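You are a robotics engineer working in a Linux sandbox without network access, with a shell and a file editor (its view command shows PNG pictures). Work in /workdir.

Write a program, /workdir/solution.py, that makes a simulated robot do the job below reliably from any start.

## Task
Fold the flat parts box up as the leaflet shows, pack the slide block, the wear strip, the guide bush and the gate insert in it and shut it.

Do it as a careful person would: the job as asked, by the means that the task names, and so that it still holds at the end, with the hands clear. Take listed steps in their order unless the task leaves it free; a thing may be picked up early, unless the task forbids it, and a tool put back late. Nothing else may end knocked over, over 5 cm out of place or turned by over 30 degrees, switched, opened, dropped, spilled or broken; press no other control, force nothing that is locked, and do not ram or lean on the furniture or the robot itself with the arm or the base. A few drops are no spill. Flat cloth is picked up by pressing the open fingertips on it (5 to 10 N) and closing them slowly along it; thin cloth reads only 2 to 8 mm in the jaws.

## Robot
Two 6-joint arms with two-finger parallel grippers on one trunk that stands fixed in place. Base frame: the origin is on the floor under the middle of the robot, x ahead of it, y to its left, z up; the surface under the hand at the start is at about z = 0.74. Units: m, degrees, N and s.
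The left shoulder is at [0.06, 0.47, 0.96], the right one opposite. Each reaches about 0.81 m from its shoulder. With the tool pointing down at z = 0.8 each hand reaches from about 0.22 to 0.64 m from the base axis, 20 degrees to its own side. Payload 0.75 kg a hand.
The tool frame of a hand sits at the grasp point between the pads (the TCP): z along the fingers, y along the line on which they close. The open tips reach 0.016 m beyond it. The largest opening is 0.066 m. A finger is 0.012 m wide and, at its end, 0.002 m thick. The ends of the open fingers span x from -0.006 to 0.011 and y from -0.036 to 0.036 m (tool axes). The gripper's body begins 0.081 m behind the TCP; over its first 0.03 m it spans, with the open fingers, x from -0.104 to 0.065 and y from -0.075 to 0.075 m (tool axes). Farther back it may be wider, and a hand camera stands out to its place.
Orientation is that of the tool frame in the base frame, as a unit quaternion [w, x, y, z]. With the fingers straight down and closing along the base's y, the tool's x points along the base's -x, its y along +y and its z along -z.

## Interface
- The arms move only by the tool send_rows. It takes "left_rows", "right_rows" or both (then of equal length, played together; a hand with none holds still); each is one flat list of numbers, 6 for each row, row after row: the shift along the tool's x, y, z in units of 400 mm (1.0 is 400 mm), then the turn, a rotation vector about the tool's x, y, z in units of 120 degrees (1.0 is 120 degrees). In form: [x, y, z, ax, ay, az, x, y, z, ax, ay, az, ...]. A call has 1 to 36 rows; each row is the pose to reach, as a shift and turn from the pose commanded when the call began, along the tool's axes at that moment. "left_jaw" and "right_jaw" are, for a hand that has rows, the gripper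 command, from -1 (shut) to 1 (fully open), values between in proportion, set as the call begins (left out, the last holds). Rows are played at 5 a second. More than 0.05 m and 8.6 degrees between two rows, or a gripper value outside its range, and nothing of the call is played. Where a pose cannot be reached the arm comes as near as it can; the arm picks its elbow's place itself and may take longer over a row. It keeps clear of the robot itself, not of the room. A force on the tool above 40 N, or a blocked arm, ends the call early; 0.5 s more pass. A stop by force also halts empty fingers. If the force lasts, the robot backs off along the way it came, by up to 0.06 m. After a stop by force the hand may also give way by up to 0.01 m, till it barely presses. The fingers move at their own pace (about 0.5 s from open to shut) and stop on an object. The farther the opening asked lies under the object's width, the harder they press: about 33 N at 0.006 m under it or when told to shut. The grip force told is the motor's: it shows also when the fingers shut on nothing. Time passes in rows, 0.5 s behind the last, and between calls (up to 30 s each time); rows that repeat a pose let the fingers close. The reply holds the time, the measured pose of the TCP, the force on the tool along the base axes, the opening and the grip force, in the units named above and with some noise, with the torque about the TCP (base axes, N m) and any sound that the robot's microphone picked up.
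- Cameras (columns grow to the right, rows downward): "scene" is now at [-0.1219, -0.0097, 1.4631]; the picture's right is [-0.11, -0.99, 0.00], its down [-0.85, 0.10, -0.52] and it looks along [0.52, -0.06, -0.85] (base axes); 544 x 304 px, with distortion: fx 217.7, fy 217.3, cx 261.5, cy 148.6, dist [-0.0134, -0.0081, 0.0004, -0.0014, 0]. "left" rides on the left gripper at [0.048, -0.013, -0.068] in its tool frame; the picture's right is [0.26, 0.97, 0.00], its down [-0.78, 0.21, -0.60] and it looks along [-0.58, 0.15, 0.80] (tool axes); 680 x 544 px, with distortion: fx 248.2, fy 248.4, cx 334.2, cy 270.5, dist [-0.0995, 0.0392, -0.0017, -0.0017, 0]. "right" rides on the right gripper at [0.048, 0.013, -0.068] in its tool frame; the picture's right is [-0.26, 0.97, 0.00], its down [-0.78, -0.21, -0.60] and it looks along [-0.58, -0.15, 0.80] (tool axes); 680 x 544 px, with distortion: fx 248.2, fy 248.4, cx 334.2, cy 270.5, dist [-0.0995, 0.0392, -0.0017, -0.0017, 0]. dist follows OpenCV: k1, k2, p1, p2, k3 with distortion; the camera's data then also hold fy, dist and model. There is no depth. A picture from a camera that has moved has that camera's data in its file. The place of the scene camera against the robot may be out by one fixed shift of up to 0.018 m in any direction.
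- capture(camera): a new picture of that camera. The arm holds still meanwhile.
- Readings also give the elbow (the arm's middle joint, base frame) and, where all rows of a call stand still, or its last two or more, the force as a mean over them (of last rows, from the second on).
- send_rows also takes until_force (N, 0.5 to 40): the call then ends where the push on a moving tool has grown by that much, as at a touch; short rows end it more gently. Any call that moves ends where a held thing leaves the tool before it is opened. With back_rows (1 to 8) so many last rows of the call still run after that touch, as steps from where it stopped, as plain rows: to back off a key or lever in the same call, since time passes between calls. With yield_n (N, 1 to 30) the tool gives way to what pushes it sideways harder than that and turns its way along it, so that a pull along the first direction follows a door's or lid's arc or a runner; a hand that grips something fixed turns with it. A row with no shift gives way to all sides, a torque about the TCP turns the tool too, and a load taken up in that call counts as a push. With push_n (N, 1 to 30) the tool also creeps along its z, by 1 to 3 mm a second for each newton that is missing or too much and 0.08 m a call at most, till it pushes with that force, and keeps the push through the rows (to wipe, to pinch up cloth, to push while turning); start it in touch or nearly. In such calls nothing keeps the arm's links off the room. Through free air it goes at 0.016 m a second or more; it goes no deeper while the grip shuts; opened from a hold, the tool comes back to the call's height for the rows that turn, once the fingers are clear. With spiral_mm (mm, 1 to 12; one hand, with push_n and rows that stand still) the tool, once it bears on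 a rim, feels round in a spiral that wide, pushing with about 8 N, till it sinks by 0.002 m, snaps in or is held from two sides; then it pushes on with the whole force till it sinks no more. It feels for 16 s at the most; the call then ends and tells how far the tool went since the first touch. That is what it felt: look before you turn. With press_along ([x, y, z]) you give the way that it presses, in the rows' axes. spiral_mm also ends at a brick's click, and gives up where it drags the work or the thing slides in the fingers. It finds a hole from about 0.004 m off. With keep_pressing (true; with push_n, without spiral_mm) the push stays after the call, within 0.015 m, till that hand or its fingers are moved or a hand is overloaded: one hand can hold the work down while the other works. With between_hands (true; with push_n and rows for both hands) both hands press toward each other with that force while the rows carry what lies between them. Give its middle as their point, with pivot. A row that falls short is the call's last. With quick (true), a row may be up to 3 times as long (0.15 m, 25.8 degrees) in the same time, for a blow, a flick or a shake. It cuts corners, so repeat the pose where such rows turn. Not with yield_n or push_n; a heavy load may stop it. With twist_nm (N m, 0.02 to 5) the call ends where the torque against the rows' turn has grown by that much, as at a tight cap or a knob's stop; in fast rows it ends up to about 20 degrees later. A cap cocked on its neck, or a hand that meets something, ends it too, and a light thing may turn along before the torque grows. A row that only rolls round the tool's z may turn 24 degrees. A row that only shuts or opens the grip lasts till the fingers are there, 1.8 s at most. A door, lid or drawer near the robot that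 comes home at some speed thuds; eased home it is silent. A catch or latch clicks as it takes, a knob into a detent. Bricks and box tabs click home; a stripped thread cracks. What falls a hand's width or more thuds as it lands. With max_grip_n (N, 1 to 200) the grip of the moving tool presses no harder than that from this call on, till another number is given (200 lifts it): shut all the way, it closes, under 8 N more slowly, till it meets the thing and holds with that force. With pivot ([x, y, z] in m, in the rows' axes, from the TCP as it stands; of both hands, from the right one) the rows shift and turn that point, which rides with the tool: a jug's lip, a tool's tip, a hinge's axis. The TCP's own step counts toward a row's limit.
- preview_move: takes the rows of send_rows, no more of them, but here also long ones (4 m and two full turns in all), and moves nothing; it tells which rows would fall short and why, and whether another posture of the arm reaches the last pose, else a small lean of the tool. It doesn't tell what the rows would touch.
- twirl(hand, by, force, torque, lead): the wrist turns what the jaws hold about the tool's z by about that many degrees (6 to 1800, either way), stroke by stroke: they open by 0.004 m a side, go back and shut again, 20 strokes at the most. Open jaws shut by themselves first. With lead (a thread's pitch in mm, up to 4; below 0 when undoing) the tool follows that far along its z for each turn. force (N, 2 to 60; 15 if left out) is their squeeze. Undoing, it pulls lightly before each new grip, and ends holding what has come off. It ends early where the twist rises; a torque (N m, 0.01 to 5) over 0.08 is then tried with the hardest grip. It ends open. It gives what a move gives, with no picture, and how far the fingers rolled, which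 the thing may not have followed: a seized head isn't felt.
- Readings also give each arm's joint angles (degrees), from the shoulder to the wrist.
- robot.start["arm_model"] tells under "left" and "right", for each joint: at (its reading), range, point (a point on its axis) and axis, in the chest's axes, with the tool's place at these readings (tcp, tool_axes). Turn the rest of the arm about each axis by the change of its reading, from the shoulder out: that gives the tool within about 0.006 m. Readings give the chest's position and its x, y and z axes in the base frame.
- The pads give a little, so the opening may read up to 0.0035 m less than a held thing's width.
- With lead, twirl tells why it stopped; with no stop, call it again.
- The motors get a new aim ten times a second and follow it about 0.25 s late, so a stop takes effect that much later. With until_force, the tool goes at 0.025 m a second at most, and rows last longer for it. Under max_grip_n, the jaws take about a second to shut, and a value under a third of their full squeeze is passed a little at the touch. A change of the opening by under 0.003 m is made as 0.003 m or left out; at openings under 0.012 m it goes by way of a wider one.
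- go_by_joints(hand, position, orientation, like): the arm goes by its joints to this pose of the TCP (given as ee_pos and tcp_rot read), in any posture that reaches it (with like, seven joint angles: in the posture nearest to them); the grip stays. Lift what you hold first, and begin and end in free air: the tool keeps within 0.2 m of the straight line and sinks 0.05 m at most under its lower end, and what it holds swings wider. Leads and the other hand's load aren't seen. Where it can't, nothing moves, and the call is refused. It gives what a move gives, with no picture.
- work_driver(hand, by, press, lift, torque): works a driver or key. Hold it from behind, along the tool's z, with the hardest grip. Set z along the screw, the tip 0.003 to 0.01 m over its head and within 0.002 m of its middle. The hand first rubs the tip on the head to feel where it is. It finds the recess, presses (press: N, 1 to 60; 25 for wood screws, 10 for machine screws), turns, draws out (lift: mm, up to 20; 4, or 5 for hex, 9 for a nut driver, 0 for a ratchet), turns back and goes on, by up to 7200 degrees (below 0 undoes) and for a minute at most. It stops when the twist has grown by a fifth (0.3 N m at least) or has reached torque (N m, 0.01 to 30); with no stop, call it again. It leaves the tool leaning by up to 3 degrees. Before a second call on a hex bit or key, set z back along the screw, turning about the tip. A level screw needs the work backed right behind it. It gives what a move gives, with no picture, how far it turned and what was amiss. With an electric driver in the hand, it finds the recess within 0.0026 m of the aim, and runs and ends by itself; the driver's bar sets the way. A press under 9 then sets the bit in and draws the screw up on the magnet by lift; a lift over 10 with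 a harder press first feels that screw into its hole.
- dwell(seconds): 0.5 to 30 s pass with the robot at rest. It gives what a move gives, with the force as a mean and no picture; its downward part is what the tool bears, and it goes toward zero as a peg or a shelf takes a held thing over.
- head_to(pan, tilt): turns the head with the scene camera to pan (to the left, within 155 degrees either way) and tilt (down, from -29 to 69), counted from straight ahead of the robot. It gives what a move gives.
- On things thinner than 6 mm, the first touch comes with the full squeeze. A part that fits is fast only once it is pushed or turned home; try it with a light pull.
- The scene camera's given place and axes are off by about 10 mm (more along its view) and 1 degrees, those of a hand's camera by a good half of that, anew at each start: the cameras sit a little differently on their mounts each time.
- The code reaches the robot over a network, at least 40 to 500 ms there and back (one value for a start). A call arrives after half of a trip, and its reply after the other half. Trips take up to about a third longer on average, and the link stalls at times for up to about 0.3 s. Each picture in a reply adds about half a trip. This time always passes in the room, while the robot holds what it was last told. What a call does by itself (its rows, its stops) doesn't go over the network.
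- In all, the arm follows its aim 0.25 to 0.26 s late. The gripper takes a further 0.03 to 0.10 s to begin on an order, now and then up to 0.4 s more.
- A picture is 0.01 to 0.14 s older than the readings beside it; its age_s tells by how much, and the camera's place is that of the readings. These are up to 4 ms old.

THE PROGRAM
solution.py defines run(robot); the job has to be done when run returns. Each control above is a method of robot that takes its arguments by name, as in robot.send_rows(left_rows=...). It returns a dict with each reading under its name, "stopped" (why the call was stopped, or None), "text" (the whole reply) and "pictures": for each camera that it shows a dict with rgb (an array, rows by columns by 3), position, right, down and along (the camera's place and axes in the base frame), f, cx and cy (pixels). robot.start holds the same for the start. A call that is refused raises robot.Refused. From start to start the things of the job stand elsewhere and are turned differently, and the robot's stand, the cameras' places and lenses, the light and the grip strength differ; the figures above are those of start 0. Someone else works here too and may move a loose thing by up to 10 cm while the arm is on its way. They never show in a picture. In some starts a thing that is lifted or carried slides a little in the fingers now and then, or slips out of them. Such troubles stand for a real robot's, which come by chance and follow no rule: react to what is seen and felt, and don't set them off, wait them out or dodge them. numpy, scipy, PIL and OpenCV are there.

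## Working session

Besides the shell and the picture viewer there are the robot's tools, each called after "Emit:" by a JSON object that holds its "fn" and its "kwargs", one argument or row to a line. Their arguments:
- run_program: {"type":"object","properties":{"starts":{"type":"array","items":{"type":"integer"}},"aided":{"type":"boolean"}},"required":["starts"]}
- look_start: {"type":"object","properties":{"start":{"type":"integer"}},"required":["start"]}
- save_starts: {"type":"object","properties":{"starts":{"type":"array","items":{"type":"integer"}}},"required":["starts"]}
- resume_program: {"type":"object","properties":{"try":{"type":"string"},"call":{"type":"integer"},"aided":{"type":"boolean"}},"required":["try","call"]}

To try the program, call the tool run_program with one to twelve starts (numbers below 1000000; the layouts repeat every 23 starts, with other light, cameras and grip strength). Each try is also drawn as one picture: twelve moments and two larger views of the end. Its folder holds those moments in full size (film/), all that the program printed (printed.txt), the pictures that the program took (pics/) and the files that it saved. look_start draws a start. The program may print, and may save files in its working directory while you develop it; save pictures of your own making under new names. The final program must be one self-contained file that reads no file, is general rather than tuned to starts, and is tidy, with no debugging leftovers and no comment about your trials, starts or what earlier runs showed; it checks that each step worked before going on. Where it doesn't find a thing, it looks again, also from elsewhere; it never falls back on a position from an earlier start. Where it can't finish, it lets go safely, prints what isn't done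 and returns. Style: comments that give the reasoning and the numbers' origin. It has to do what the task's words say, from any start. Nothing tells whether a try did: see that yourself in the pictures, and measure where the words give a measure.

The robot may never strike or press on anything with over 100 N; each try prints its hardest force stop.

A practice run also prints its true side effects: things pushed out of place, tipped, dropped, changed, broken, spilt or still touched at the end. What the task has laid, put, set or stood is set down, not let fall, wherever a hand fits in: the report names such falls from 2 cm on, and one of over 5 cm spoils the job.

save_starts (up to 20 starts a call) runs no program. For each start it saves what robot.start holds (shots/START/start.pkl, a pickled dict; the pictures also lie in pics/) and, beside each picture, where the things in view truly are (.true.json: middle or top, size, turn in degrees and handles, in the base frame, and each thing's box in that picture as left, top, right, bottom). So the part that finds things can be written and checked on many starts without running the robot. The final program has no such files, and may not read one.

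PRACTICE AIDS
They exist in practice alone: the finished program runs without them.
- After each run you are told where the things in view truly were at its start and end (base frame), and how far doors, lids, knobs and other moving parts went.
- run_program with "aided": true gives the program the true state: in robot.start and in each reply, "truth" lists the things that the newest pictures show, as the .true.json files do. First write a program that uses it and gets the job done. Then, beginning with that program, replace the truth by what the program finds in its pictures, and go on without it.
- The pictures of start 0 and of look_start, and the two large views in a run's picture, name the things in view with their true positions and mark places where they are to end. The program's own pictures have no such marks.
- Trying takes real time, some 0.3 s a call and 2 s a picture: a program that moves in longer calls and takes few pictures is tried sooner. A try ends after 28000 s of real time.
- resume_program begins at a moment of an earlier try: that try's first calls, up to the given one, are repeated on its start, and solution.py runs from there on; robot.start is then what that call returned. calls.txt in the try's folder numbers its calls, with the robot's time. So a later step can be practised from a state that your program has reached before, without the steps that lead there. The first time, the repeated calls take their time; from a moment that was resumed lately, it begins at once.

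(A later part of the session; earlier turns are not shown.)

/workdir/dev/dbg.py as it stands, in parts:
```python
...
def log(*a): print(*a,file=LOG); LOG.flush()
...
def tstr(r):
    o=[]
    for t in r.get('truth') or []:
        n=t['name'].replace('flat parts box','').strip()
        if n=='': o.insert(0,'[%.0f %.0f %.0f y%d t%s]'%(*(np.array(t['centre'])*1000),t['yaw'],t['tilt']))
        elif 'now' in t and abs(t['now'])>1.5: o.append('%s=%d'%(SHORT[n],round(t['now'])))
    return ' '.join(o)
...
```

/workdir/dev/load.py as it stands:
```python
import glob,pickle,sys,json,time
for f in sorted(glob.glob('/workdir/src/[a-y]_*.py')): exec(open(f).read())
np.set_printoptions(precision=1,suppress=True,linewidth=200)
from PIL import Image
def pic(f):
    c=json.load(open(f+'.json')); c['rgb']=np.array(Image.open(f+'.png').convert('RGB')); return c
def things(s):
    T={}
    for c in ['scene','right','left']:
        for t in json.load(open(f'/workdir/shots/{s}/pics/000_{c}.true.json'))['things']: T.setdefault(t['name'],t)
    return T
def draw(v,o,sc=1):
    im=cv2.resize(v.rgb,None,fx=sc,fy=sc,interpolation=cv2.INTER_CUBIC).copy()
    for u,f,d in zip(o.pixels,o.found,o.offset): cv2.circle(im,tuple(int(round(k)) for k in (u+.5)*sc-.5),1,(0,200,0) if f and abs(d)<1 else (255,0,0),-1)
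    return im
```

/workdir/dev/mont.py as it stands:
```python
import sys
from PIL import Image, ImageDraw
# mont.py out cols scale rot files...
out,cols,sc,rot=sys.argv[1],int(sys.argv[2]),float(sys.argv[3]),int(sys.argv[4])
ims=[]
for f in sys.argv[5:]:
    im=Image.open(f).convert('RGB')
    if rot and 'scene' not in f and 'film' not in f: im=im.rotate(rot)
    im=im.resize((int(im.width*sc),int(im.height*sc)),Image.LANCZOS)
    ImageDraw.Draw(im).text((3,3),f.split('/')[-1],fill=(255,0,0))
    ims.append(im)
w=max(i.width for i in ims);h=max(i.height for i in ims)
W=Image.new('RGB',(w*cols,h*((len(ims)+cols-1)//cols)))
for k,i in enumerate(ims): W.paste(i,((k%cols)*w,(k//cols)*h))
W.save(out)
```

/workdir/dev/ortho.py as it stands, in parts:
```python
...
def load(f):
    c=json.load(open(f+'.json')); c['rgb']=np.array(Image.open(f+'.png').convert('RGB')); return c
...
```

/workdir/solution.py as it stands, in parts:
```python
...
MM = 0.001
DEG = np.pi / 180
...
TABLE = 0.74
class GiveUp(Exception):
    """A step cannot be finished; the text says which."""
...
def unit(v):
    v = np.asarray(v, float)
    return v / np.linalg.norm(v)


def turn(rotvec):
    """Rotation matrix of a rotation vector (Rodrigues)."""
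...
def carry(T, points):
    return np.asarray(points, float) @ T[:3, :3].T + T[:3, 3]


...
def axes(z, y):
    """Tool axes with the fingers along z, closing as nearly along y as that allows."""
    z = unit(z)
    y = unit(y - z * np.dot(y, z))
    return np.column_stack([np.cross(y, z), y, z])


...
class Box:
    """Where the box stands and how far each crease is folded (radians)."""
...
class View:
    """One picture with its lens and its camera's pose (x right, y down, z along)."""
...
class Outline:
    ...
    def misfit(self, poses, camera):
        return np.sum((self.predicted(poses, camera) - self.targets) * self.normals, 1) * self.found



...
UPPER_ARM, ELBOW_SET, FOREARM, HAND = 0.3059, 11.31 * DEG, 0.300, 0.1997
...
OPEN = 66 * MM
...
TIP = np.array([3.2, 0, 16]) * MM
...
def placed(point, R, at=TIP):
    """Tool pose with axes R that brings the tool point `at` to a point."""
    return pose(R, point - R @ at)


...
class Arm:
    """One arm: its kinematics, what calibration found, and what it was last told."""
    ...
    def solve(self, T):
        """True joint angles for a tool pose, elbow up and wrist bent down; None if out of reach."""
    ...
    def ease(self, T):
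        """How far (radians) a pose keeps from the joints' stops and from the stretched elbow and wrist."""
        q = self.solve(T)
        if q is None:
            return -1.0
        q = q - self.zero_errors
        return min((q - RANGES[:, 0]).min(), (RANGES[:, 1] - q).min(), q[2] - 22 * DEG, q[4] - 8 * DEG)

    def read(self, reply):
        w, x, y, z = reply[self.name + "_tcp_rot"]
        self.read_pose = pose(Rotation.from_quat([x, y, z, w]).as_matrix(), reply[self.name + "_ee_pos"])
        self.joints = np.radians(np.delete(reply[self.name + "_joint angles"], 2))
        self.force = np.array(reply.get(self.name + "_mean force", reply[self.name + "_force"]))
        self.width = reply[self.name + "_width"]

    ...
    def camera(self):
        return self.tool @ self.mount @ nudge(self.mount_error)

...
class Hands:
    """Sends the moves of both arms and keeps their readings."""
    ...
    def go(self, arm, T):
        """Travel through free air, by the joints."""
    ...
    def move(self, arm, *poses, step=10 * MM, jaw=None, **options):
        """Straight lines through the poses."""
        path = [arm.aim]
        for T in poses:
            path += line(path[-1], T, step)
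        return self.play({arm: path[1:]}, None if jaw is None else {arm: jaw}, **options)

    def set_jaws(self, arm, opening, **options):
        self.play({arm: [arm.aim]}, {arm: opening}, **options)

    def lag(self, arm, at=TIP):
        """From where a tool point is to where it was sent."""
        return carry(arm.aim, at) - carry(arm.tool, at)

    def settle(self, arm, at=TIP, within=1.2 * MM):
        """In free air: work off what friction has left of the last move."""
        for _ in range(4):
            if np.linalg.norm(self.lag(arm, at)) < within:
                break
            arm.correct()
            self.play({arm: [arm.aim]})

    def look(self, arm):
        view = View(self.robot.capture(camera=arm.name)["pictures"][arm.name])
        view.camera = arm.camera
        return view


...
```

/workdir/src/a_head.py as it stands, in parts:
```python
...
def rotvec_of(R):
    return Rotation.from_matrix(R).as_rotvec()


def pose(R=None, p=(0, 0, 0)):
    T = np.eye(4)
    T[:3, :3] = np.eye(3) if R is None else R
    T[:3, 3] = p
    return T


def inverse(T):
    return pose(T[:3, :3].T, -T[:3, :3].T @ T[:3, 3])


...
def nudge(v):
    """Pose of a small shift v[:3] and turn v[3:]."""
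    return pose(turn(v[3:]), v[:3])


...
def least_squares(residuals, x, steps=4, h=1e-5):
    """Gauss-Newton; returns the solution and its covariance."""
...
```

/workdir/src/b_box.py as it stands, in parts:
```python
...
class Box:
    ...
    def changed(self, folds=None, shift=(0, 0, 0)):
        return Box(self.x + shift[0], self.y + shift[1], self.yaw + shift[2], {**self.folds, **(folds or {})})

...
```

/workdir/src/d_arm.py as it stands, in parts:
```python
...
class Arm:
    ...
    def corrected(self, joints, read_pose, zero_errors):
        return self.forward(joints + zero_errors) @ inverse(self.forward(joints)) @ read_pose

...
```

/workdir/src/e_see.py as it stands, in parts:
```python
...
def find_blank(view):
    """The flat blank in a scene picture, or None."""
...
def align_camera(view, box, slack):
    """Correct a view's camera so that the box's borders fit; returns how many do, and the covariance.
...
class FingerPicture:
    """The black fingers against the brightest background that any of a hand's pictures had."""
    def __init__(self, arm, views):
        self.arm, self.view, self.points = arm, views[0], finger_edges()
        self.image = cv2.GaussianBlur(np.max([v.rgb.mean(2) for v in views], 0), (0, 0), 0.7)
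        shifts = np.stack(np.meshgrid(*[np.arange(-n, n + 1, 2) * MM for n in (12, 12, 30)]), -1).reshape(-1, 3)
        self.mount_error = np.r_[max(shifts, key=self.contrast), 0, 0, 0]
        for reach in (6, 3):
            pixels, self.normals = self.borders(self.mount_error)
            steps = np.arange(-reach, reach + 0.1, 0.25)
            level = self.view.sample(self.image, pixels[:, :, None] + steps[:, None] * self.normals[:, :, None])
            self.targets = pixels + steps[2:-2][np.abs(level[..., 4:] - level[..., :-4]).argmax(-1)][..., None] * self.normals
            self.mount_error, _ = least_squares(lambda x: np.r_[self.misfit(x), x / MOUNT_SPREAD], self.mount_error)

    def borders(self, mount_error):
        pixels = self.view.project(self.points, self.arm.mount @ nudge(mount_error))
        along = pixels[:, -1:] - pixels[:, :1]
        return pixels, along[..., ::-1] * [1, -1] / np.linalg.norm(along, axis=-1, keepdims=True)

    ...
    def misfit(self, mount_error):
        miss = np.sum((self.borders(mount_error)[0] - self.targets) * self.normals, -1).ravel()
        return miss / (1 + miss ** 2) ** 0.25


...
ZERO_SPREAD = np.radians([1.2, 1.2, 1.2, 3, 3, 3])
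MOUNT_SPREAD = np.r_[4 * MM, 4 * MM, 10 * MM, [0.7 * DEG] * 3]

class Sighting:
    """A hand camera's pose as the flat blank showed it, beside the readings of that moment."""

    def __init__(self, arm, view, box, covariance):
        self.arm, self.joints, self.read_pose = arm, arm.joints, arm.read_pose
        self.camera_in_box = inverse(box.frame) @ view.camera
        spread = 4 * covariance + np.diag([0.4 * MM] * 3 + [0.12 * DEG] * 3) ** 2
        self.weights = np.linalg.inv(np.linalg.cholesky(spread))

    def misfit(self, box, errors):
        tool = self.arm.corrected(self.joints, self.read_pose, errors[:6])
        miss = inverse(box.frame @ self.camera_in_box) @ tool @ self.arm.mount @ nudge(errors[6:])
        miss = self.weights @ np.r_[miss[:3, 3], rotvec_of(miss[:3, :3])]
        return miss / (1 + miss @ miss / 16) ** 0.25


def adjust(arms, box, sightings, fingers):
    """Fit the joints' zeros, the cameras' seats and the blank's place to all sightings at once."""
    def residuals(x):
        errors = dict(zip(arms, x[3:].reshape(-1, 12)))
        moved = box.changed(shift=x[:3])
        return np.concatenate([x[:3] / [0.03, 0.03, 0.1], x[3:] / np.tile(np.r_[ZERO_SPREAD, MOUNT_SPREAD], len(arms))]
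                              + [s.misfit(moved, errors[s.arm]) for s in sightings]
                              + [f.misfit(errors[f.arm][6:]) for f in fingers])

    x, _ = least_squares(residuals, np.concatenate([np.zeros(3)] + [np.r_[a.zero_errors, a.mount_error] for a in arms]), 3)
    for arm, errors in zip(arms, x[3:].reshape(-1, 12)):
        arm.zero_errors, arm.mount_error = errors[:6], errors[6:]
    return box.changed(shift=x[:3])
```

```bash
cd /workdir; cat > src/f_survey.py <<'E'
# ---------------------------------------------------------------- looking round and calibrating
DOWN = axes(-Z, Y)
PARK = {"left": placed([0.30, 0.33, 1.03], DOWN), "right": placed([0.31, -0.42, 1.03], DOWN)}
# The robot's own deck overhangs the table out to x = 0.16; the leaflet stands from x = 0.64 on.
DECK_EDGE, LEAFLET = 0.16, 0.64


def leaning(tilt, toward, y):
    """Tool axes with the hand leaning from upright toward a level direction."""
    return axes(-Z * np.cos(tilt) - unit(toward) * np.sin(tilt), y)


def heading(angle):
    return np.array([np.cos(angle), np.sin(angle), 0])


def body_corners(T):
    """Corners of the gripper's body and of the wrist behind it (from the robot's description)."""
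    return carry(T, [(x, y, z) for x in (-0.104, 0.065) for y in (-0.075, 0.075) for z in (-0.081, -0.111)]
                 + [(x, y, -HAND) for x in (-0.04, 0.04) for y in (-0.04, 0.04)])


def viewpoints(arm, target, count):
    """Tool poses whose camera sees the target, chosen to differ as much as they can in every joint."""
    choice = []
    for tilt, distance in ((0, 0.3), (25, 0.24), (45, 0.24), (55, 0.3)):
        for azimuth in np.radians(np.arange(0, 360, 30 if tilt else 360)):
            for roll in np.radians(np.arange(0, 360, 30)):
                R = leaning(tilt * DEG, heading(azimuth), heading(roll))
                # The fingers hide the lower half of the picture; the upper half's middle lies 20 degrees off the tool's z.
                T = placed(target - R @ turn(-Y * 20 * DEG) @ Z * distance, R, arm.mount[:3, 3])
                corners = np.vstack([body_corners(T), carry(T, TIP)])
                if (arm.ease(T) > 10 * DEG and corners[:, 2].min() > TABLE + 0.085
                        and DECK_EDGE + 0.03 < corners[:, 0].min() and corners[:, 0].max() < LEAFLET):
                    q = arm.solve(T)
                    if abs(q[3]) < 65 * DEG and abs(q[5]) < 140 * DEG:
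                        choice.append((q * [3, 3, 2, 1, 1.5, 0.5], T))
    if len(choice) < count:
        raise GiveUp(f"the {arm.name} hand finds no place to look at the box from")
    chosen = [max(choice, key=lambda c: c[1][2, 3] - c[1][2, 2])]
    while len(chosen) < count:
        chosen.append(max(choice, key=lambda c: min(np.linalg.norm(c[0] - d[0]) for d in chosen)))
    route = [chosen.pop(0)]
    while chosen:
        route.append(chosen.pop(int(np.argmin([np.abs(c[0] - route[-1][0]).max() for c in chosen]))))
    return [T for _, T in route]


def calibrate(hands, box):
    """Use the flat blank as a target to find where fingertips and cameras truly are; returns its place."""
    sightings, fingers = [], []
    for arm in (hands.right, hands.left):
        views, used = [], 0
        for T in viewpoints(arm, carry(box.frame, [0, 0.03, 0]), 9):
            hands.go(arm, T)
            hands.set_jaws(arm, OPEN)
            view = hands.look(arm)
            views.append(view)
            fit, covariance = align_camera(view, box, (60, 30, 30, 15)[min(used, 3)] * MM)
            log(arm.name, 'fit %.2f' % fit, (view.camera[:3, 3] - arm.camera[:3, 3]) / MM, arm.joints / DEG)  #DBG
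            if fit > 0.75:
                used += 1
                sightings.append(Sighting(arm, view, box, covariance))
                box = adjust(hands.arms, box, sightings, fingers)
        if used < 5:
            raise GiveUp(f"the {arm.name} hand's camera does not make out the flat box")
        fingers.append(FingerPicture(arm, views))
        box = adjust(hands.arms, box, sightings, fingers)
        log(arm.name, 'zero', arm.zero_errors / DEG, 'mount', arm.mount_error[:3] / MM, arm.mount_error[3:] / DEG, 'finger px %.2f' % np.abs(fingers[-1].misfit(arm.mount_error)).mean(), 'box %.1f %.1f %.2f' % (box.x / MM, box.y / MM, box.yaw / DEG))  #DBG
        hands.go(arm, PARK[arm.name])
    return box
E
cat >> dev/dbg.py <<'E'
class Count:
    def __init__(s,r,n=0): s.r=r; s.n=n; s.start=r.start; s.Refused=r.Refused; s.truth=r.start
    def __getattr__(s,k):
        f=getattr(s.r,k)
        def g(**kw):
            r=f(**kw); s.n+=1
            if r.get('truth'): s.truth=r
            return r
        return g
def save(H,name,**kw):
    pickle.dump(dict(n=H.robot.n,arms=[vars(a) for a in H.arms],kw={k:(('box',vars(v)) if isinstance(v,Box) else v) for k,v in kw.items()}),open(name+'.ck','wb')); log('CHECKPOINT',name,H.robot.n,'t=%.0f'%H.reply['time'])
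def restore(robot):
    import base64
    d=pickle.loads(base64.b64decode(CK)); H=Hands.__new__(Hands); H.robot=Count(robot,d['n']); H.left,H.right=H.arms=Arm('left'),Arm('right'); H.reply=robot.start
    for a,v in zip(H.arms,d['arms']): vars(a).update(v)
    return H,{k:(Box(**v[1]) if isinstance(v,tuple) and v[0]=='box' else v) for k,v in d['kw'].items()}
E
cat > dev/build.sh <<'E'
#!/bin/bash
# build.sh exp.py [checkpoint.ck] : sources + debug helpers + experiment
cd /workdir; for f in src/[a-y]_*.py dev/dbg.py "$1"; do cat $f; echo; echo; done > solution.py
if [ -n "$2" ]; then echo "CK='$(base64 -w0 $2)'" >> solution.py; python3 -c "import pickle;print('resume call',pickle.load(open('$2','rb'))['n'])"; fi
python3 -m py_compile solution.py && rm -rf __pycache__
E
cat > /tmp/exp.py <<'E'
def run(robot):
    H=Hands(Count(robot))
    for a in H.arms: H.go(a,PARK[a.name])
    box=find_blank(View(H.robot.capture(camera='scene')['pictures']['scene']))
    box=calibrate(H,box); log(tstr(robot.start)); save(H,'cal',box=box)
    for a,p,R in ((H.right,carry(box.frame,[.03,0,0]),DOWN),(H.right,carry(box.frame,[.03,0,0]),leaning(.5,-Y,X)@turn(Z*np.pi)),(H.left,[.33,-.13,TABLE],leaning(.8,[-.4,.9,0],[.9,.4,0]))):
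        if a is H.left: H.go(H.right,PARK['right'])
        p=np.array(p)
        if a.ease(placed(p,R))<0: R=R@turn(Z*np.pi)
        H.go(a,placed(p+Z*.06,R)); log('go',H.lag(a)/MM); H.move(a,placed(p+Z*.012,R),jaw=0); log('move',H.lag(a)/MM); H.settle(a); log('settle',H.lag(a)/MM)
        z=[]
        for h in (6,3,0,-3,-6,-9):
            H.move(a,placed(p+Z*h*MM,R)); z.append((min(carry(a.tool,TIP+X*s*5*MM)[2] for s in(1,-1))-TABLE)/MM)
        log(a.name,np.array(z),a.force)
        H.move(a,placed(p+Z*.08,R))
E
dev/build.sh /tmp/exp.py; cat > /tmp/t.py <<'E'
exec(open('/workdir/dev/load.py').read())
for s in range(23):
    t=things(s)['flat parts box']; b=Box(*t['centre'][:2],t['yaw']*DEG)
    for h in('left','right'):
        try: viewpoints(Arm(h),carry(b.frame,[0,.03,0]),9)
        except GiveUp as e: print(s,e)
E
time python3 /tmp/t.py
```

```text
5 the left hand finds no place to look at the box from
7 the left hand finds no place to look at the box from
8 the left hand finds no place to look at the box from
9 the left hand finds no place to look at the box from
16 the left hand finds no place to look at the box from
real	0m4.166s
user	0m4.267s
sys	0m0.056s
```

```bash
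cd /workdir; python3 - <<'E'
s=open('src/e_see.py').read()
a=s.index('class Sighting:')
s=s[:a]+'''class Sighting:
    """A hand camera's pose as the flat blank showed it, beside the readings of that moment."""

    def __init__(self, arm, view, box, covariance):
        self.arm, self.joints, self.read_pose = arm, arm.joints, arm.read_pose
        self.camera_in_box = inverse(box.frame) @ view.camera
        spread = 4 * covariance + np.diag([0.4 * MM] * 3 + [0.12 * DEG] * 3) ** 2
        self.weights = np.linalg.inv(np.linalg.cholesky(spread))

    def misfit(self, box, errors):
        tool = self.arm.corrected(self.joints, self.read_pose, errors[:6])
        miss = inverse(box.frame @ self.camera_in_box) @ tool @ self.arm.mount @ nudge(errors[6:])
        miss = self.weights @ np.r_[miss[:3, 3], rotvec_of(miss[:3, :3])]
        return miss / (1 + miss @ miss / 16) ** 0.25


def adjust(arm, box, doubt, sightings, fingers=None):
    """Fit the joints' zeros, the camera's seat and the blank's place (known within doubt) to all sightings."""
    spread = np.r_[doubt, doubt, 4 * doubt, ZERO_SPREAD, MOUNT_SPREAD]

    def residuals(x):
        moved = box.changed(shift=x[:3])
        return np.concatenate([x / spread] + [s.misfit(moved, x[3:]) for s in sightings]
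                              + ([fingers.misfit(x[9:])] if fingers else []))

    x, _ = least_squares(residuals, np.r_[0, 0, 0, arm.zero_errors, arm.mount_error])
    arm.zero_errors, arm.mount_error = x[3:9], x[9:]
    return box.changed(shift=x[:3])
'''
open('src/e_see.py','w').write(s)
s=open('src/f_survey.py').read()
a=s.index('def calibrate(')
s=s[:a]+'''def calibrate(hands, arm, supposed, doubt):
    """Use the flat blank as a target to find where a hand and its camera truly are; returns the blank's place."""
    target = carry(supposed.frame, [0, 0.02, 0])
    home = (arm.shoulder - target) * [1, 1, 0]
    target += unit(home) * np.clip(np.linalg.norm(home) - 0.62, 0, 0.16)
    box, sightings, views = supposed, [], []
    for T in viewpoints(arm, target, 9):
        hands.go(arm, T)
        hands.set_jaws(arm, OPEN)
        views.append(hands.look(arm))
        fit, covariance = align_camera(views[-1], box, (60, 30, 30, 15)[min(len(sightings), 3)] * MM)
        log(arm.name, 'fit %.2f' % fit, (views[-1].camera[:3, 3] - arm.camera[:3, 3]) / MM, arm.joints / DEG)  #DBG
        if fit > 0.75:
            sightings.append(Sighting(arm, views[-1], box, covariance))
            box = adjust(arm, supposed, doubt, sightings)
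    if len(sightings) < 5:
        raise GiveUp(f"the {arm.name} hand's camera does not make out the flat box")
    fingers = FingerPicture(arm, views)
    box = adjust(arm, supposed, doubt, sightings, fingers)
    log(arm.name, 'zero', arm.zero_errors / DEG, 'mount', arm.mount_error[:3] / MM, arm.mount_error[3:] / DEG, 'finger px %.2f' % np.abs(fingers.misfit(arm.mount_error)).mean(), 'box %.1f %.1f %.2f' % (box.x / MM, box.y / MM, box.yaw / DEG))  #DBG
    return box
'''
open('src/f_survey.py','w').write(s)
s=open('/tmp/exp.py').read()
s=s.replace("box=calibrate(H,box);","box=calibrate(H,H.right,box,.03); H.go(H.right,PARK['right']); calibrate(H,H.left,box,.001); H.go(H.left,PARK['left']);")
open('/tmp/exp.py','w').write(s)
E
dev/build.sh /tmp/exp.py
```

```text
(no output)
```

Emit:
{"fn": "run_program", "kwargs": {
  "starts": [0,14,18],
  "aided": true
}}

```text
start 0: the program ran to its end; ended at 136 s after 93 calls; force stops 0; side effects: none; picture: runs/015_start0/film.png
truly, at the start (base frame, m): flat parts box middle [0.352, -0.146, 0.741], turned -98.0 degrees; slide block middle [0.473, 0.059, 0.761], turned 160.0 degrees; flat parts box inside top [0.354, -0.146, 0.743], turned -98.0 degrees; wear strip middle [0.417, 0.172, 0.76], turned 160.0 degrees; guide bush middle [0.387, 0.091, 0.761], turned 160.0 degrees; gate insert middle [0.503, 0.14, 0.76], turned 160.0 degrees; flat parts box right side middle [0.336, -0.261, 0.741], turned to 0.0 degrees (shut 90.0, open 0.0); flat parts box back wall middle [0.448, -0.159, 0.741], turned to -0.0 degrees (shut 90.0, open 0.0); flat parts box right back ear middle [0.431, -0.274, 0.741], turned to 0.0 degrees (shut 90.0, open 0.0); flat parts box front wall middle [0.257, -0.132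, 0.741], turned to -0.0 degrees (shut 90.0, open 0.0); flat parts box right front ear middle [0.239, -0.247, 0.741], turned to -0.0 degrees (shut 90.0, open 0.0); grey kit board middle [0.449, 0.123, 0.746], turned 160.0 degrees; flat parts box wall top middle [0.23, -0.128, 0.741], turned to -0.0 degrees (shut 90.0, open 0.0); flat parts box left side middle [0.369, -0.031, 0.741], turned to 0.0 degrees (shut 90.0, open 0.0); flat parts box lid middle [0.538, -0.172, 0.741], turned to 0.0 degrees (shut 90.0, open 0.0); flat parts box right lid wing middle [0.526, -0.277, 0.741], turned to 0.0 degrees (shut 90.0, open 0.0)
truly, at the end (base frame, m): flat parts box middle [0.361, -0.142, 0.741], turned -98.0 degrees; slide block middle [0.473, 0.059, 0.761], turned 160.0 degrees; flat parts box inside top [0.362, -0.142, 0.743], turned -98.0 degrees; guide bush middle [0.387, 0.091, 0.761], turned 160.0 degrees; gate insert middle [0.503, 0.14, 0.76], turned 160.0 degrees; flat parts box front wall middle [0.265, -0.129, 0.742], turned to 0.0 degrees (shut 90.0, open 0.0); flat parts box wall top middle [0.237, -0.125, 0.742], turned to 0.0 degrees (shut 90.0, open 0.0); flat parts box inner wall middle [0.21, -0.121, 0.742], turned to 0.0 degrees (shut 90.0, open 0.0); flat parts box left side middle [0.376, -0.027, 0.742], turned to 0.0 degrees (shut 90.0, open 0.0); flat parts box left front ear middle [0.28, -0.014, 0.742], turned to 0.0 degrees (shut 90.0, open 0.0); flat parts box right side middle [0.345, -0.257, 0.742], turned to 0.1 degrees (shut 90.0, open 0.0); flat parts box back wall middle [0.456, -0.155, 0.741], turned to 0.0 degrees (shut 90.0, open 0.0); flat parts box right front ear middle [0.248, -0.243, 0.742], turned to 0.0 degrees (shut 90.0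, open 0.0); flat parts box left back ear middle [0.471, -0.04, 0.742], turned to 0.1 degrees (shut 90.0, open 0.0); flat parts box right back ear middle [0.44, -0.27, 0.742], turned to 0.1 degrees (shut 90.0, open 0.0); flat parts box lid middle [0.546, -0.167, 0.741], turned to 0.0 degrees (shut 90.0, open 0.0)
truly, parts that move: flat parts box right side turns from 90 (shut) to 0 (open) degrees: 0 at the start, 0 to 0.1 on the way, 0.1 at the end; flat parts box back wall turns from 90 (shut) to 0 (open) degrees: -0 at the start, -0 to 0.1 on the way, 0 at the end; flat parts box right back ear turns from 90 (shut) to 0 (open) degrees: 0 at the start, 0 to 0.1 on the way, 0.1 at the end; flat parts box front wall turns from 90 (shut) to 0 (open) degrees: -0 at the start, -0 to -0 on the way, 0 at the end; flat parts box right front ear turns from 90 (shut) to 0 (open) degrees: -0 at the start, -0 to -0 on the way, 0 at the end; flat parts box wall top turns from 90 (shut) to 0 (open) degrees: -0 at the start, -0 to -0 on the way, 0 at the end; flat parts box left side turns from 90 (shut) to 0 (open) degrees: 0 at the start, 0 to 0 on the way, 0 at the end; flat parts box lid turns from 90 (shut) to 0 (open) degrees: 0 at the start, -0.1 to 0 on the way, 0 at the end

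start 14: the program ran to its end; ended at 138 s after 90 calls; force stops 0; side effects: none; picture: runs/015_start14/film.png
truly, at the start (base frame, m): flat parts box middle [0.396, -0.147, 0.741], turned -107.0 degrees; slide block middle [0.434, 0.126, 0.761], turned 90.0 degrees; flat parts box inside top [0.398, -0.148, 0.743], turned -107.0 degrees; wear strip middle [0.521, 0.218, 0.76], turned 90.0 degrees; guide bush middle [0.434, 0.218, 0.761], turned 90.0 degrees; gate insert middle [0.521, 0.126, 0.76], turned 90.0 degrees; flat parts box front wall middle [0.304, -0.12, 0.741], turned to -0.0 degrees (shut 90.0, open 0.0); flat parts box wall top middle [0.278, -0.112, 0.741], turned to -0.0 degrees (shut 90.0, open 0.0); flat parts box left front ear middle [0.336, -0.008, 0.741], turned to -0.0 degrees (shut 90.0, open 0.0); flat parts box inner wall middle [0.251, -0.104, 0.741], turned to 0.0 degrees (shut 90.0, open 0.0); flat parts box left side middle [0.43, -0.036, 0.741], turned to 0.0 degrees (shut 90.0, open 0.0); flat parts box right front ear middle [0.27, -0.231, 0.741], turned to -0.0 degrees (shut 90.0, open 0.0); flat parts box back wall middle [0.489, -0.175, 0.741], turned to -0.0 degrees (shut 90.0, open 0.0); flat parts box right side middle [0.363, -0.259, 0.741], turned to 0.0 degrees (shut 90.0, open 0.0); flat parts box left back ear middle [0.521, -0.064, 0.741], turned to 0.0 degrees (shut 90.0, open 0.0); flat parts box right back ear middle [0.455, -0.286, 0.741], turned to 0.0 degrees (shut 90.0, open 0.0)
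truly, at the end (base frame, m): flat parts box middle [0.4, -0.144, 0.742], turned -107.0 degrees; slide block middle [0.434, 0.126, 0.761], turned 90.0 degrees; flat parts box inside top [0.402, -0.145, 0.743], turned -107.0 degrees; wear strip middle [0.521, 0.218, 0.76], turned 90.0 degrees; guide bush middle [0.434, 0.218, 0.761], turned 90.0 degrees; gate insert middle [0.521, 0.126, 0.76], turned 90.0 degrees; flat parts box front wall middle [0.308, -0.117, 0.741], turned to -0.0 degrees (shut 90.0, open 0.0); flat parts box wall top middle [0.282, -0.109, 0.741], turned to 0.0 degrees (shut 90.0, open 0.0); flat parts box inner wall middle [0.255, -0.101, 0.742], turned to 0.0 degrees (shut 90.0, open 0.0); flat parts box left front ear middle [0.341, -0.005, 0.742], turned to 0.0 degrees (shut 90.0, open 0.0); flat parts box right front ear middle [0.274, -0.227, 0.742], turned to 0.0 degrees (shut 90.0, open 0.0); flat parts box left side middle [0.434, -0.033, 0.742], turned to 0.0 degrees (shut 90.0, open 0.0); flat parts box right side middle [0.367, -0.256, 0.742], turned to 0.1 degrees (shut 90.0, open 0.0); flat parts box back wall middle [0.493, -0.172, 0.741], turned to -0.0 degrees (shut 90.0, open 0.0); flat parts box left back ear middle [0.526, -0.061, 0.742], turned to 0.1 degrees (shut 90.0, open 0.0); flat parts box right back ear middle [0.459, -0.283, 0.742], turned to 0.1 degrees (shut 90.0, open 0.0)
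truly, parts that move: flat parts box front wall turns from 90 (shut) to 0 (open) degrees: -0 at the start, -0 to -0 on the way, -0 at the end; flat parts box wall top turns from 90 (shut) to 0 (open) degrees: -0 at the start, -0 to -0 on the way, 0 at the end; flat parts box left front ear turns from 90 (shut) to 0 (open) degrees: -0 at the start, -0 to -0 on the way, 0 at the end; flat parts box inner wall turns from 90 (shut) to 0 (open) degrees: 0 at the start, 0 to 0 on the way, 0 at the end; flat parts box left side turns from 90 (shut) to 0 (open) degrees: 0 at the start, 0 to 0 on the way, 0 at the end; flat parts box right front ear turns from 90 (shut) to 0 (open) degrees: -0 at the start, -0 to -0 on the way, 0 at the end; flat parts box back wall turns from 90 (shut) to 0 (open) degrees: -0 at the start, -0 to 0.1 on the way, -0 at the end; flat parts box right side turns from 90 (shut) to 0 (open) degrees: 0 at the start, 0 to 0.1 on the way, 0.1 at the end

start 18: the program crashed; ended at 39 s after 30 calls; force stops 0; side effects: none; picture: runs/015_start18/film.png
truly, at the start (base frame, m): flat parts box middle [0.332, -0.125, 0.741], turned -91.0 degrees; slide block middle [0.401, 0.233, 0.761], turned -32.0 degrees; flat parts box inside top [0.334, -0.125, 0.743], turned -91.0 degrees; wear strip middle [0.434, 0.111, 0.76], turned -32.0 degrees; guide bush middle [0.479, 0.185, 0.761], turned -32.0 degrees; gate insert middle [0.355, 0.159, 0.76], turned -32.0 degrees; flat parts box back wall middle [0.429, -0.126, 0.741], turned to -0.0 degrees (shut 90.0, open 0.0); flat parts box front wall middle [0.236, -0.124, 0.741], turned to -0.0 degrees (shut 90.0, open 0.0); flat parts box left side middle [0.333, -0.009, 0.741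], turned to 0.0 degrees (shut 90.0, open 0.0); flat parts box right side middle [0.331, -0.241, 0.741], turned to 0.0 degrees (shut 90.0, open 0.0); flat parts box wall top middle [0.208, -0.124, 0.741], turned to -0.0 degrees (shut 90.0, open 0.0); flat parts box left back ear middle [0.429, -0.01, 0.741], turned to 0.0 degrees (shut 90.0, open 0.0); flat parts box left front ear middle [0.236, -0.008, 0.741], turned to -0.0 degrees (shut 90.0, open 0.0); flat parts box inner wall middle [0.181, -0.123, 0.741], turned to 0.0 degrees (shut 90.0, open 0.0); flat parts box right back ear middle [0.427, -0.242, 0.741], turned to 0.0 degrees (shut 90.0, open 0.0); flat parts box right front ear middle [0.234, -0.24, 0.741], turned to -0.0 degrees (shut 90.0, open 0.0)
truly, at the end (base frame, m): flat parts box middle [0.332, -0.125, 0.741], turned -91.0 degrees; slide block middle [0.401, 0.233, 0.761], turned -32.0 degrees; flat parts box inside top [0.334, -0.125, 0.743], turned -91.0 degrees; wear strip middle [0.434, 0.111, 0.76], turned -32.0 degrees; guide bush middle [0.479, 0.185, 0.761], turned -32.0 degrees; gate insert middle [0.355, 0.159, 0.76], turned -32.0 degrees; flat parts box right side middle [0.331, -0.241, 0.741], turned to 0.0 degrees (shut 90.0, open 0.0); flat parts box right back ear middle [0.427, -0.242, 0.741], turned to 0.0 degrees (shut 90.0, open 0.0); flat parts box right front ear middle [0.234, -0.24, 0.741], turned to -0.0 degrees (shut 90.0, open 0.0); flat parts box right lid wing middle [0.521, -0.232, 0.741], turned to 0.0 degrees (shut 90.0, open 0.0); flat parts box back wall middle [0.429, -0.126, 0.741], turned to -0.0 degrees (shut 90.0, open 0.0); flat parts box front wall middle [0.236, -0.124, 0.741], turned to -0.0 degrees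 (shut 90.0, open 0.0); flat parts box wall top middle [0.208, -0.124, 0.741], turned to -0.0 degrees (shut 90.0, open 0.0); flat parts box lid middle [0.52, -0.127, 0.741], turned to 0.0 degrees (shut 90.0, open 0.0); flat parts box inner wall middle [0.181, -0.123, 0.741], turned to 0.0 degrees (shut 90.0, open 0.0); flat parts box left side middle [0.333, -0.009, 0.741], turned to 0.0 degrees (shut 90.0, open 0.0)
truly, parts that move: flat parts box back wall turns from 90 (shut) to 0 (open) degrees: -0 at the start, -0 to -0 on the way, -0 at the end; flat parts box front wall turns from 90 (shut) to 0 (open) degrees: -0 at the start, -0 to -0 on the way, -0 at the end; flat parts box left side turns from 90 (shut) to 0 (open) degrees: 0 at the start, 0 to 0 on the way, 0 at the end; flat parts box right side turns from 90 (shut) to 0 (open) degrees: 0 at the start, 0 to 0 on the way, 0 at the end; flat parts box wall top turns from 90 (shut) to 0 (open) degrees: -0 at the start, -0 to -0 on the way, -0 at the end; flat parts box left back ear turns from 90 (shut) to 0 (open) degrees: 0 at the start, 0 to 0 on the way, 0 at the end; flat parts box left front ear turns from 90 (shut) to 0 (open) degrees: -0 at the start, -0 to -0 on the way, -0 at the end; flat parts box inner wall turns from 90 (shut) to 0 (open) degrees: 0 at the start, 0 to 0 on the way, 0 at the end
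Traceback (most recent call last):
  File "solution.py", line 808, in run
    box=calibrate(H,H.right,box,.03); H.go(H.right,PARK['right']); calibrate(H,H.left,box,.001); H.go(H.left,PARK['left']); log(tstr(robot.start)); save(H,'cal',box=box)
  File "solution.py", line 759, in calibrate
    raise GiveUp(f"the {arm.name} hand's camera does not make out the flat box")
<run_path>.GiveUp: the right hand's camera does not make out the flat box
```

```bash
cd /workdir; cat runs/015_start0/log.txt | cut -c1-170; grep -v ' fit ' runs/015_start14/log.txt;  grep ' fit ' runs/015_start14/log.txt | cut -d' ' -f3 | xargs; cat runs/015_start18/log.txt; python3 dev/mont.py /tmp/a.png 5 .4 0 runs/015_start18/pics/0*_right.png
```

```text
right fit 0.89 [24.5 -8.4 -8.1] [ 49.   28.1  69.8   0.   81.9 138.7]
right fit 0.98 [17.5 -3.6 -3.9] [ 29.9  15.  105.6  28.9  49.4 130. ]
right fit 0.86 [22.  -5.8 -2.7] [ 52.7   1.5 132.3 -23.3  23.3  69.7]
right fit 0.99 [22.4 -8.2 -3.4] [  59.4   27.8   86.1  -27.1   67.  -107.2]
right fit 0.96 [21.5 -5.8 -3.4] [  30.9    8.   118.3   21.9   31.8 -135.9]
right fit 0.92 [21.7 -7.3 -1.1] [  23.9   43.7   62.7   19.5   87.5 -102. ]
right fit 0.99 [22.  -8.5 -0.1] [ 21.7  59.5  38.9  35.7 107.8 105.7]
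right fit 0.94 [28.4 -7.4 -1.3] [ 65.7  58.4  42.2 -36.7 104.6 -78.7]
right fit 0.88 [21.6 -5.9  0. ] [ -2.5  25.5 110.6  62.1  65.6 138.2]
right zero [-0.  -0.1 -0.   0.2  1.4  0.2] mount [-5.1 -3.4  5.8] [-0.1  0.4  0.5] finger px 0.18 box 373.2 -151.0 -98.84
left fit 0.33 [36.8 20.5 -2.2] [ 51.7  51.1  42.4  23.7  77.2 135.5]
left fit 0.92 [ 16.9 -10.5  -8.8] [ 56.8  36.1  71.1  16.9  52.9 138.8]
left fit 0.92 [29.1  1.7  0.2] [65.9 24.3 95.4 -2.  33.6 67. ]
left fit 0.92 [  8.7 -10.1   4. ] [ 46.4  42.7  64.4  29.5  66.4 -52.3]
left fit 0.95 [10.6 -1.2  1.8] [  60.6   30.6   80.8    4.2   42.  -120.8]
left fit 0.97 [ 8.8 -9.3  1.3] [  47.6   55.9   36.1   27.7   79.  -130.6]
left fit 1.00 [  7.7 -14.7   1.6] [32.9 42.3 70.4 61.7 73.2 92.7]
left fit 0.90 [ 3.  -5.9  3.7] [ 28.2  38.   91.7  64.3  67.7 -33.2]
left fit 0.99 [ 1.8 -0.3  0.7] [ 47.7  26.5 101.   66.3  30.3 111.6]
left zero [-0.1  1.9 -2.6 -4.7  2.4 -0.2] mount [ 1.6 -1.2 -1. ] [-0.7  0.1 -0.5] finger px 0.20 box 366.8 -143.7 -97.30
[352 -146 741 y-98 t0]
CHECKPOINT cal 59 t=90
go [ 0.5 -0.3 -0.8]
move [ 0.6 -0.3 -1.4]
settle [-0.6 -0.5  0.7]
right [6.  3.6 3.5 3.3 3.1 3. ] [-6.5 -6.3 26.5]
go [-0.4 -0.5 -1. ]
move [0.  1.4 0.6]
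settle [ 0.7 -0.7 -0.1]
right [4.  3.6 3.8 3.3 3.2 3.2] [-12.2  -9.9  30.5]
go [-0.8  0.9 -3.8]
move [ 0.   2.6 -5.1]
settle [ 0.8  0.4 -0.2]
left [ 2.1  0.5  0.3  0.1 -0.1 -0.1] [-1.7  3.4 10.5]
right zero [-0.   0.4 -0.4 -0.2 -0.1 -1.8] mount [ 1.2 -2.4 -6.5] [-0.3 -0.9 -0.4] finger px 0.18 box 421.6 -163.0 -105.10
left zero [-1.2  1.8 -3.2  1.4  0.4  3. ] mount [-1.1  3.8 -4.7] [ 0.3 -0.   0.6] finger px 0.28 box 415.6 -153.7 -104.74
[396 -147 741 y-107 t0]
CHECKPOINT cal 59 t=93
go [-0.3  0.3 -1.1]
move [-0.3 -0.5 -0.7]
settle [-0.3 -0.5 -0.7]
right [5.7 3.5 1.7 1.6 1.5 1.5] [-13.4  -9.9  23.3]
go [-0.4 -0.8 -0.7]
move [ 0.9  0.3 -1.2]
settle [-0.3 -0.2  0.4]
right [2.5 2.2 2.1 2.  1.7 1.8] [-13.1  -9.3  28.5]
go [ 0.7  1.3 -4.2]
move [ 0.6  2.1 -5. ]
settle [ 0.7  0.5 -0.3]
left [ 2.4 -0.5 -1.  -0.9 -1.  -1.2] [-3.6  6.6 11.1]
0.87 0.98 0.97 0.94 0.99 0.83 0.91 1.00 0.94 0.98 1.00 0.89 0.94 0.94 0.92 0.94 0.97 0.89
right fit 0.88 [ 45.9 -37.7   7.6] [ 48.5  26.   73.3  -0.1  80.4 138.6]
right fit 0.94 [ 25.6 -21.1   4.5] [ 66.7  48.1  61.  -35.2  99.2 -28. ]
right fit 0.95 [ 34.9 -33.5   2.7] [ 35.8  55.3  36.4  15.3 107.6 128. ]
right fit 0.15 [-8.5 16.4 46.9] [  5.4  41.8  73.1  48.7  93.  100.3]
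right fit 0.15 [-26.6  -0.6  12.2] [ 29.1  56.5  37.3  12.6 107.1 -92.2]
right fit 0.12 [-81.5 -21.1 -34.8] [  20.9   30.5   85.6   26.6   69.1 -137.6]
right fit 0.14 [23.6 23.6  9.9] [  46.3    5.5  119.   -12.9   31.  -126.1]
right fit 0.14 [ 1.  22.   4.9] [ 40.4   3.5 122.9  16.9  29.6 120. ]
right fit 0.13 [28.5 16.9 18.7] [ -1.2   9.7 130.   65.1  64.4  27.2]
```

View /tmp/a.png

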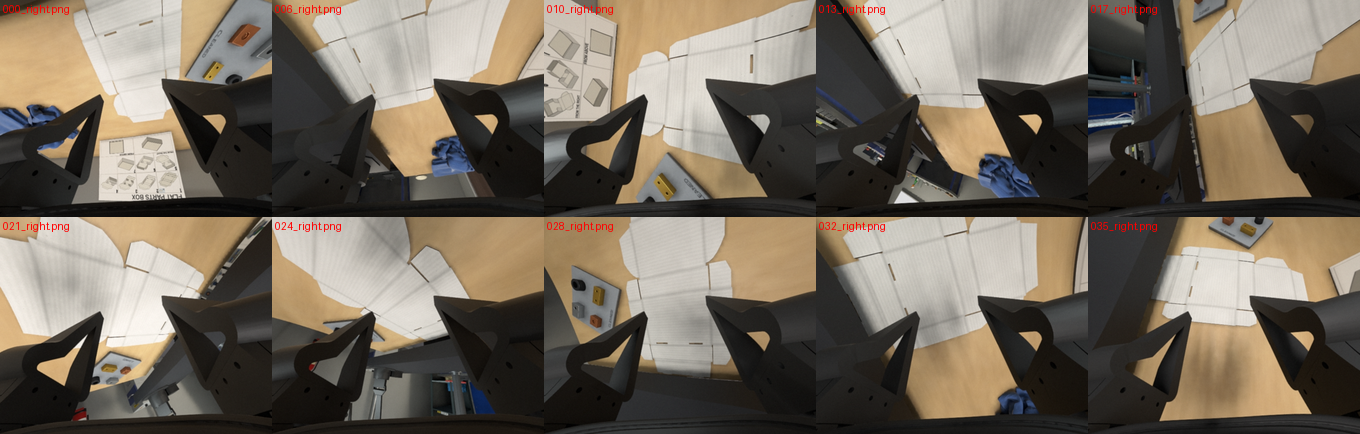

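```bash
cd /workdir; python3 - <<'E'
s=open('src/e_see.py').read()
s=s.replace('''        miss = self.weights @ np.r_[miss[:3, 3], rotvec_of(miss[:3, :3])]
        return miss / (1 + miss @ miss / 16) ** 0.25
''','''        return self.weights @ np.r_[miss[:3, 3], rotvec_of(miss[:3, :3])]
''')
s=s.replace('''        return np.concatenate([x / spread] + [s.misfit(moved, x[3:]) for s in sightings]
                              + ([fingers.misfit(x[9:])] if fingers else []))

    x, _ = least_squares(residuals, np.r_[0, 0, 0, arm.zero_errors, arm.mount_error])
''','''        return np.concatenate([x / spread] + [s.misfit(moved, x[3:]) * w for s, w in zip(sightings, trust)]
                              + ([fingers.misfit(x[9:])] if fingers else []))

    x, trust = np.r_[0, 0, 0, arm.zero_errors, arm.mount_error], np.ones(len(sightings))
    for _ in range(3):
        x, _ = least_squares(residuals, x, 2)
        trust = [1 / np.hypot(1, np.linalg.norm(s.misfit(box.changed(shift=x[:3]), x[3:])) / 4) for s in sightings]
''')
s=s.replace('''        miss = np.sum((self.borders(mount_error)[0] - self.targets) * self.normals, -1).ravel()
        return miss / (1 + miss ** 2) ** 0.25
''','''        return np.sum((self.borders(mount_error)[0] - self.targets) * self.normals, -1).ravel() * self.trust
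''')
s=s.replace('''            self.mount_error, _ = least_squares(lambda x: np.r_[self.misfit(x), x / MOUNT_SPREAD], self.mount_error)
''','''            self.trust = 1
            for _ in range(2):
                self.mount_error, _ = least_squares(lambda x: np.r_[self.misfit(x), x / MOUNT_SPREAD], self.mount_error, 2)
                self.trust = 1 / np.hypot(1, self.misfit(self.mount_error) / self.trust)
''')
open('src/e_see.py','w').write(s)
E
cat > /tmp/t.py <<'E'
exec(open('/workdir/dev/load.py').read())
for s in (0,6):
  D=pickle.load(open(f'/tmp/cal{s}.pkl','rb')); o,B=D[0]['box']; sup=Box(o[0]+.03,o[1]-.02,np.arctan2(B[1,0],B[0,0])+.03)
  for h in('right','left'):
    a=Arm(h); S=[]; V=[]; box=sup; t0=time.time()
    for d in [d for d in D if d['h']==h][:9]:
        a.joints=d['q']; a.read_pose=pose(d['pose'][1],d['pose'][0]); v=View(d['pic']); v.camera=a.camera; V.append(v)
        f,C=align_camera(v,box,(60, 30, 30, 15)[min(len(S), 3)] * MM); print('%.2f'%f,end=' ')
        if f>.75: S.append(Sighting(a,v,box,C)); box=adjust(a,sup,.03 if h=='right' else .001,S)
    box=adjust(a,sup,.03 if h=='right' else .001,S,FingerPicture(a,V)); sup=box
    print(a.zero_errors/DEG,a.mount_error[:3]/MM,(box.x-o[0])/MM,(box.y-o[1])/MM,time.time()-t0)
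E
python3 /tmp/t.py
```

```text
1.00 0.94 0.91 1.00 0.99 0.98 0.89 0.98 0.99 [-0.4  0.1 -0.2  0.3  1.9  0.6] [-5.1 -3.3  5.9] -3.947862727314899 -1.6709514592792851 6.787651300430298
0.93 0.99 0.96 0.84 0.92 0.91 0.94 0.99 1.00 [ 1.2  0.5 -0.4 -4.6  2.2 -0.1] [ 1.3 -1.  -1.2] -6.573877511805382 2.837175147168358 6.33719801902771
1.00 0.87 0.90 0.94 1.00 0.94 0.97 0.98 0.93 [-0.2  0.   0.1 -1.6 -0.9 -4.5] [-2.  -2.2 -9.7] 6.511747139887558 -5.961333769245125 6.119710206985474
0.90 0.95 0.95 0.92 0.93 0.93 0.99 1.00 0.91 [-0.1  0.5 -0.8 -0.6  0.6 -0.9] [ -0.1   3.  -13.7] 2.481762516149677 -1.0981515694995503 6.104414939880371
```

```bash
cd /workdir; python3 - <<'E'
s=open('src/e_see.py').read()
a=s.index('def adjust(')
s=s[:a]+'''def adjust(arms, box, sightings, fingers):
    """Fit the joints' zeros, the cameras' seats and the blank's place to all sightings at once."""
    spread = np.r_[0.05, 0.05, 0.2, np.tile(np.r_[ZERO_SPREAD, MOUNT_SPREAD], len(arms))]

    def misfits(x):
        errors, moved = dict(zip(arms, x[3:].reshape(-1, 12))), box.changed(shift=x[:3])
        return [s.misfit(moved, errors[s.arm]) for s in sightings] + [f.misfit(errors[f.arm][6:]) for f in fingers]

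    x = np.concatenate([np.zeros(3)] + [np.r_[arm.zero_errors, arm.mount_error] for arm in arms])
    trust = np.ones(len(sightings) + len(fingers))
    for _ in range(3):
        x, _ = least_squares(lambda x: np.concatenate([x / spread] + [m * w for m, w in zip(misfits(x), trust)]), x, 1)
        trust = [1 / np.hypot(1, np.sqrt(np.mean(m ** 2)) / 2) for m in misfits(x)]
    for arm, errors in zip(arms, x[3:].reshape(-1, 12)):
        arm.zero_errors, arm.mount_error = errors[:6], errors[6:]
    return box.changed(shift=x[:3])
'''
open('src/e_see.py','w').write(s)
s=open('src/f_survey.py').read()
a=s.index('def calibrate(')
s=s[:a]+'''def calibrate(hands, box):
    """Use the flat blank as a target to find where hands and cameras truly are; returns the blank's place."""
    sightings, fingers = [], []
    for arm in (hands.right, hands.left):
        target = carry(box.frame, [0, 0.02, 0])
        home = (arm.shoulder - target) * [1, 1, 0]
        target += unit(home) * max(np.linalg.norm(home) - 0.64, 0)
        views, used = [], 0
        for T in viewpoints(arm, target, 9):
            hands.go(arm, T)
            hands.set_jaws(arm, OPEN)
            views.append(hands.look(arm))
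            fit, covariance = align_camera(views[-1], box, (75, 45, 30, 15)[min(used, 3)] * MM)
            log(arm.name, 'fit %.2f' % fit, (views[-1].camera[:3, 3] - arm.camera[:3, 3]) / MM, arm.joints / DEG)  #DBG
            if fit > 0.75:
                used += 1
                sightings.append(Sighting(arm, views[-1], box, covariance))
                box = adjust(hands.arms, box, sightings, fingers)
        if used < 5:
            raise GiveUp(f"the {arm.name} hand's camera does not make out the flat box")
        fingers.append(FingerPicture(arm, views))
        box = adjust(hands.arms, box, sightings, fingers)
        log(arm.name, 'zero', arm.zero_errors / DEG, 'mount', arm.mount_error[:3] / MM, arm.mount_error[3:] / DEG, 'finger px %.2f' % np.abs(fingers[-1].misfit(arm.mount_error)).mean(), 'box %.1f %.1f %.2f' % (box.x / MM, box.y / MM, box.yaw / DEG))  #DBG
        hands.go(arm, PARK[arm.name])
    return box
'''
open('src/f_survey.py','w').write(s)
E
cat > /tmp/t.py <<'E'
exec(open('/workdir/dev/load.py').read())
for s in range(23):
    t=things(s)['flat parts box']; box=Box(*t['centre'][:2],t['yaw']*DEG)
    for h in('left','right'):
        arm=Arm(h);target = carry(box.frame, [0, 0.02, 0]);home = (arm.shoulder - target) * [1, 1, 0];target += unit(home) * max(np.linalg.norm(home) - 0.64, 0)
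        try: viewpoints(arm,target,9)
        except GiveUp as e: print(s,e)
for s in (0,6):
  D=pickle.load(open(f'/tmp/cal{s}.pkl','rb')); o,B=D[0]['box']; box=Box(o[0]+.03,o[1]-.02,np.arctan2(B[1,0],B[0,0])+.03)
  arms=[Arm('right'),Arm('left')]; S=[];F=[]
  for a in arms:
    V=[]; t0=time.time();n=0
    for d in [d for d in D if d['h']==a.name][:9]:
        a.joints=d['q']; a.read_pose=pose(d['pose'][1],d['pose'][0]); v=View(d['pic']); v.camera=a.camera; V.append(v)
        f,C=align_camera(v,box,(75, 45, 30, 15)[min(n, 3)] * MM); print('%.2f'%f,end=' ')
        if f>.75: n+=1;S.append(Sighting(a,v,box,C)); box=adjust(arms,box,S,F)
    F.append(FingerPicture(a,V)); box=adjust(arms,box,S,F)
    print(a.zero_errors/DEG,a.mount_error[:3]/MM,(box.x-o[0])/MM,(box.y-o[1])/MM,time.time()-t0)
E
python3 /tmp/t.py
```

```text
1.00 0.94 0.91 1.00 0.99 0.98 0.89 0.98 0.99 [-0.   0.1 -0.2  0.3  1.8  0.6] [-5.1 -3.3  5.9] -6.140450556837651 0.2696869552524517 7.589508295059204
0.93 0.99 0.96 0.84 0.92 0.91 0.94 0.99 1.00 [ 1.2  0.2  0.  -4.6  2.1 -0.1] [ 1.4 -1.1 -1.2] -8.103228409210017 3.612250321613719 11.11314344406128
1.00 0.87 0.90 0.94 1.00 0.94 0.97 0.98 0.93 [-0.   0.   0.1 -1.6 -0.9 -4.5] [-2.  -2.2 -9.7] 5.36383006376473 -4.894499788213574 7.223517179489136
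0.90 0.95 0.95 0.92 0.93 0.93 0.99 1.00 0.91 [ 0.   0.1 -0.1 -0.6  0.5 -0.7] [  0.2   2.8 -13.8] -0.17297788667397507 0.2970089556231237 8.794310331344604
```

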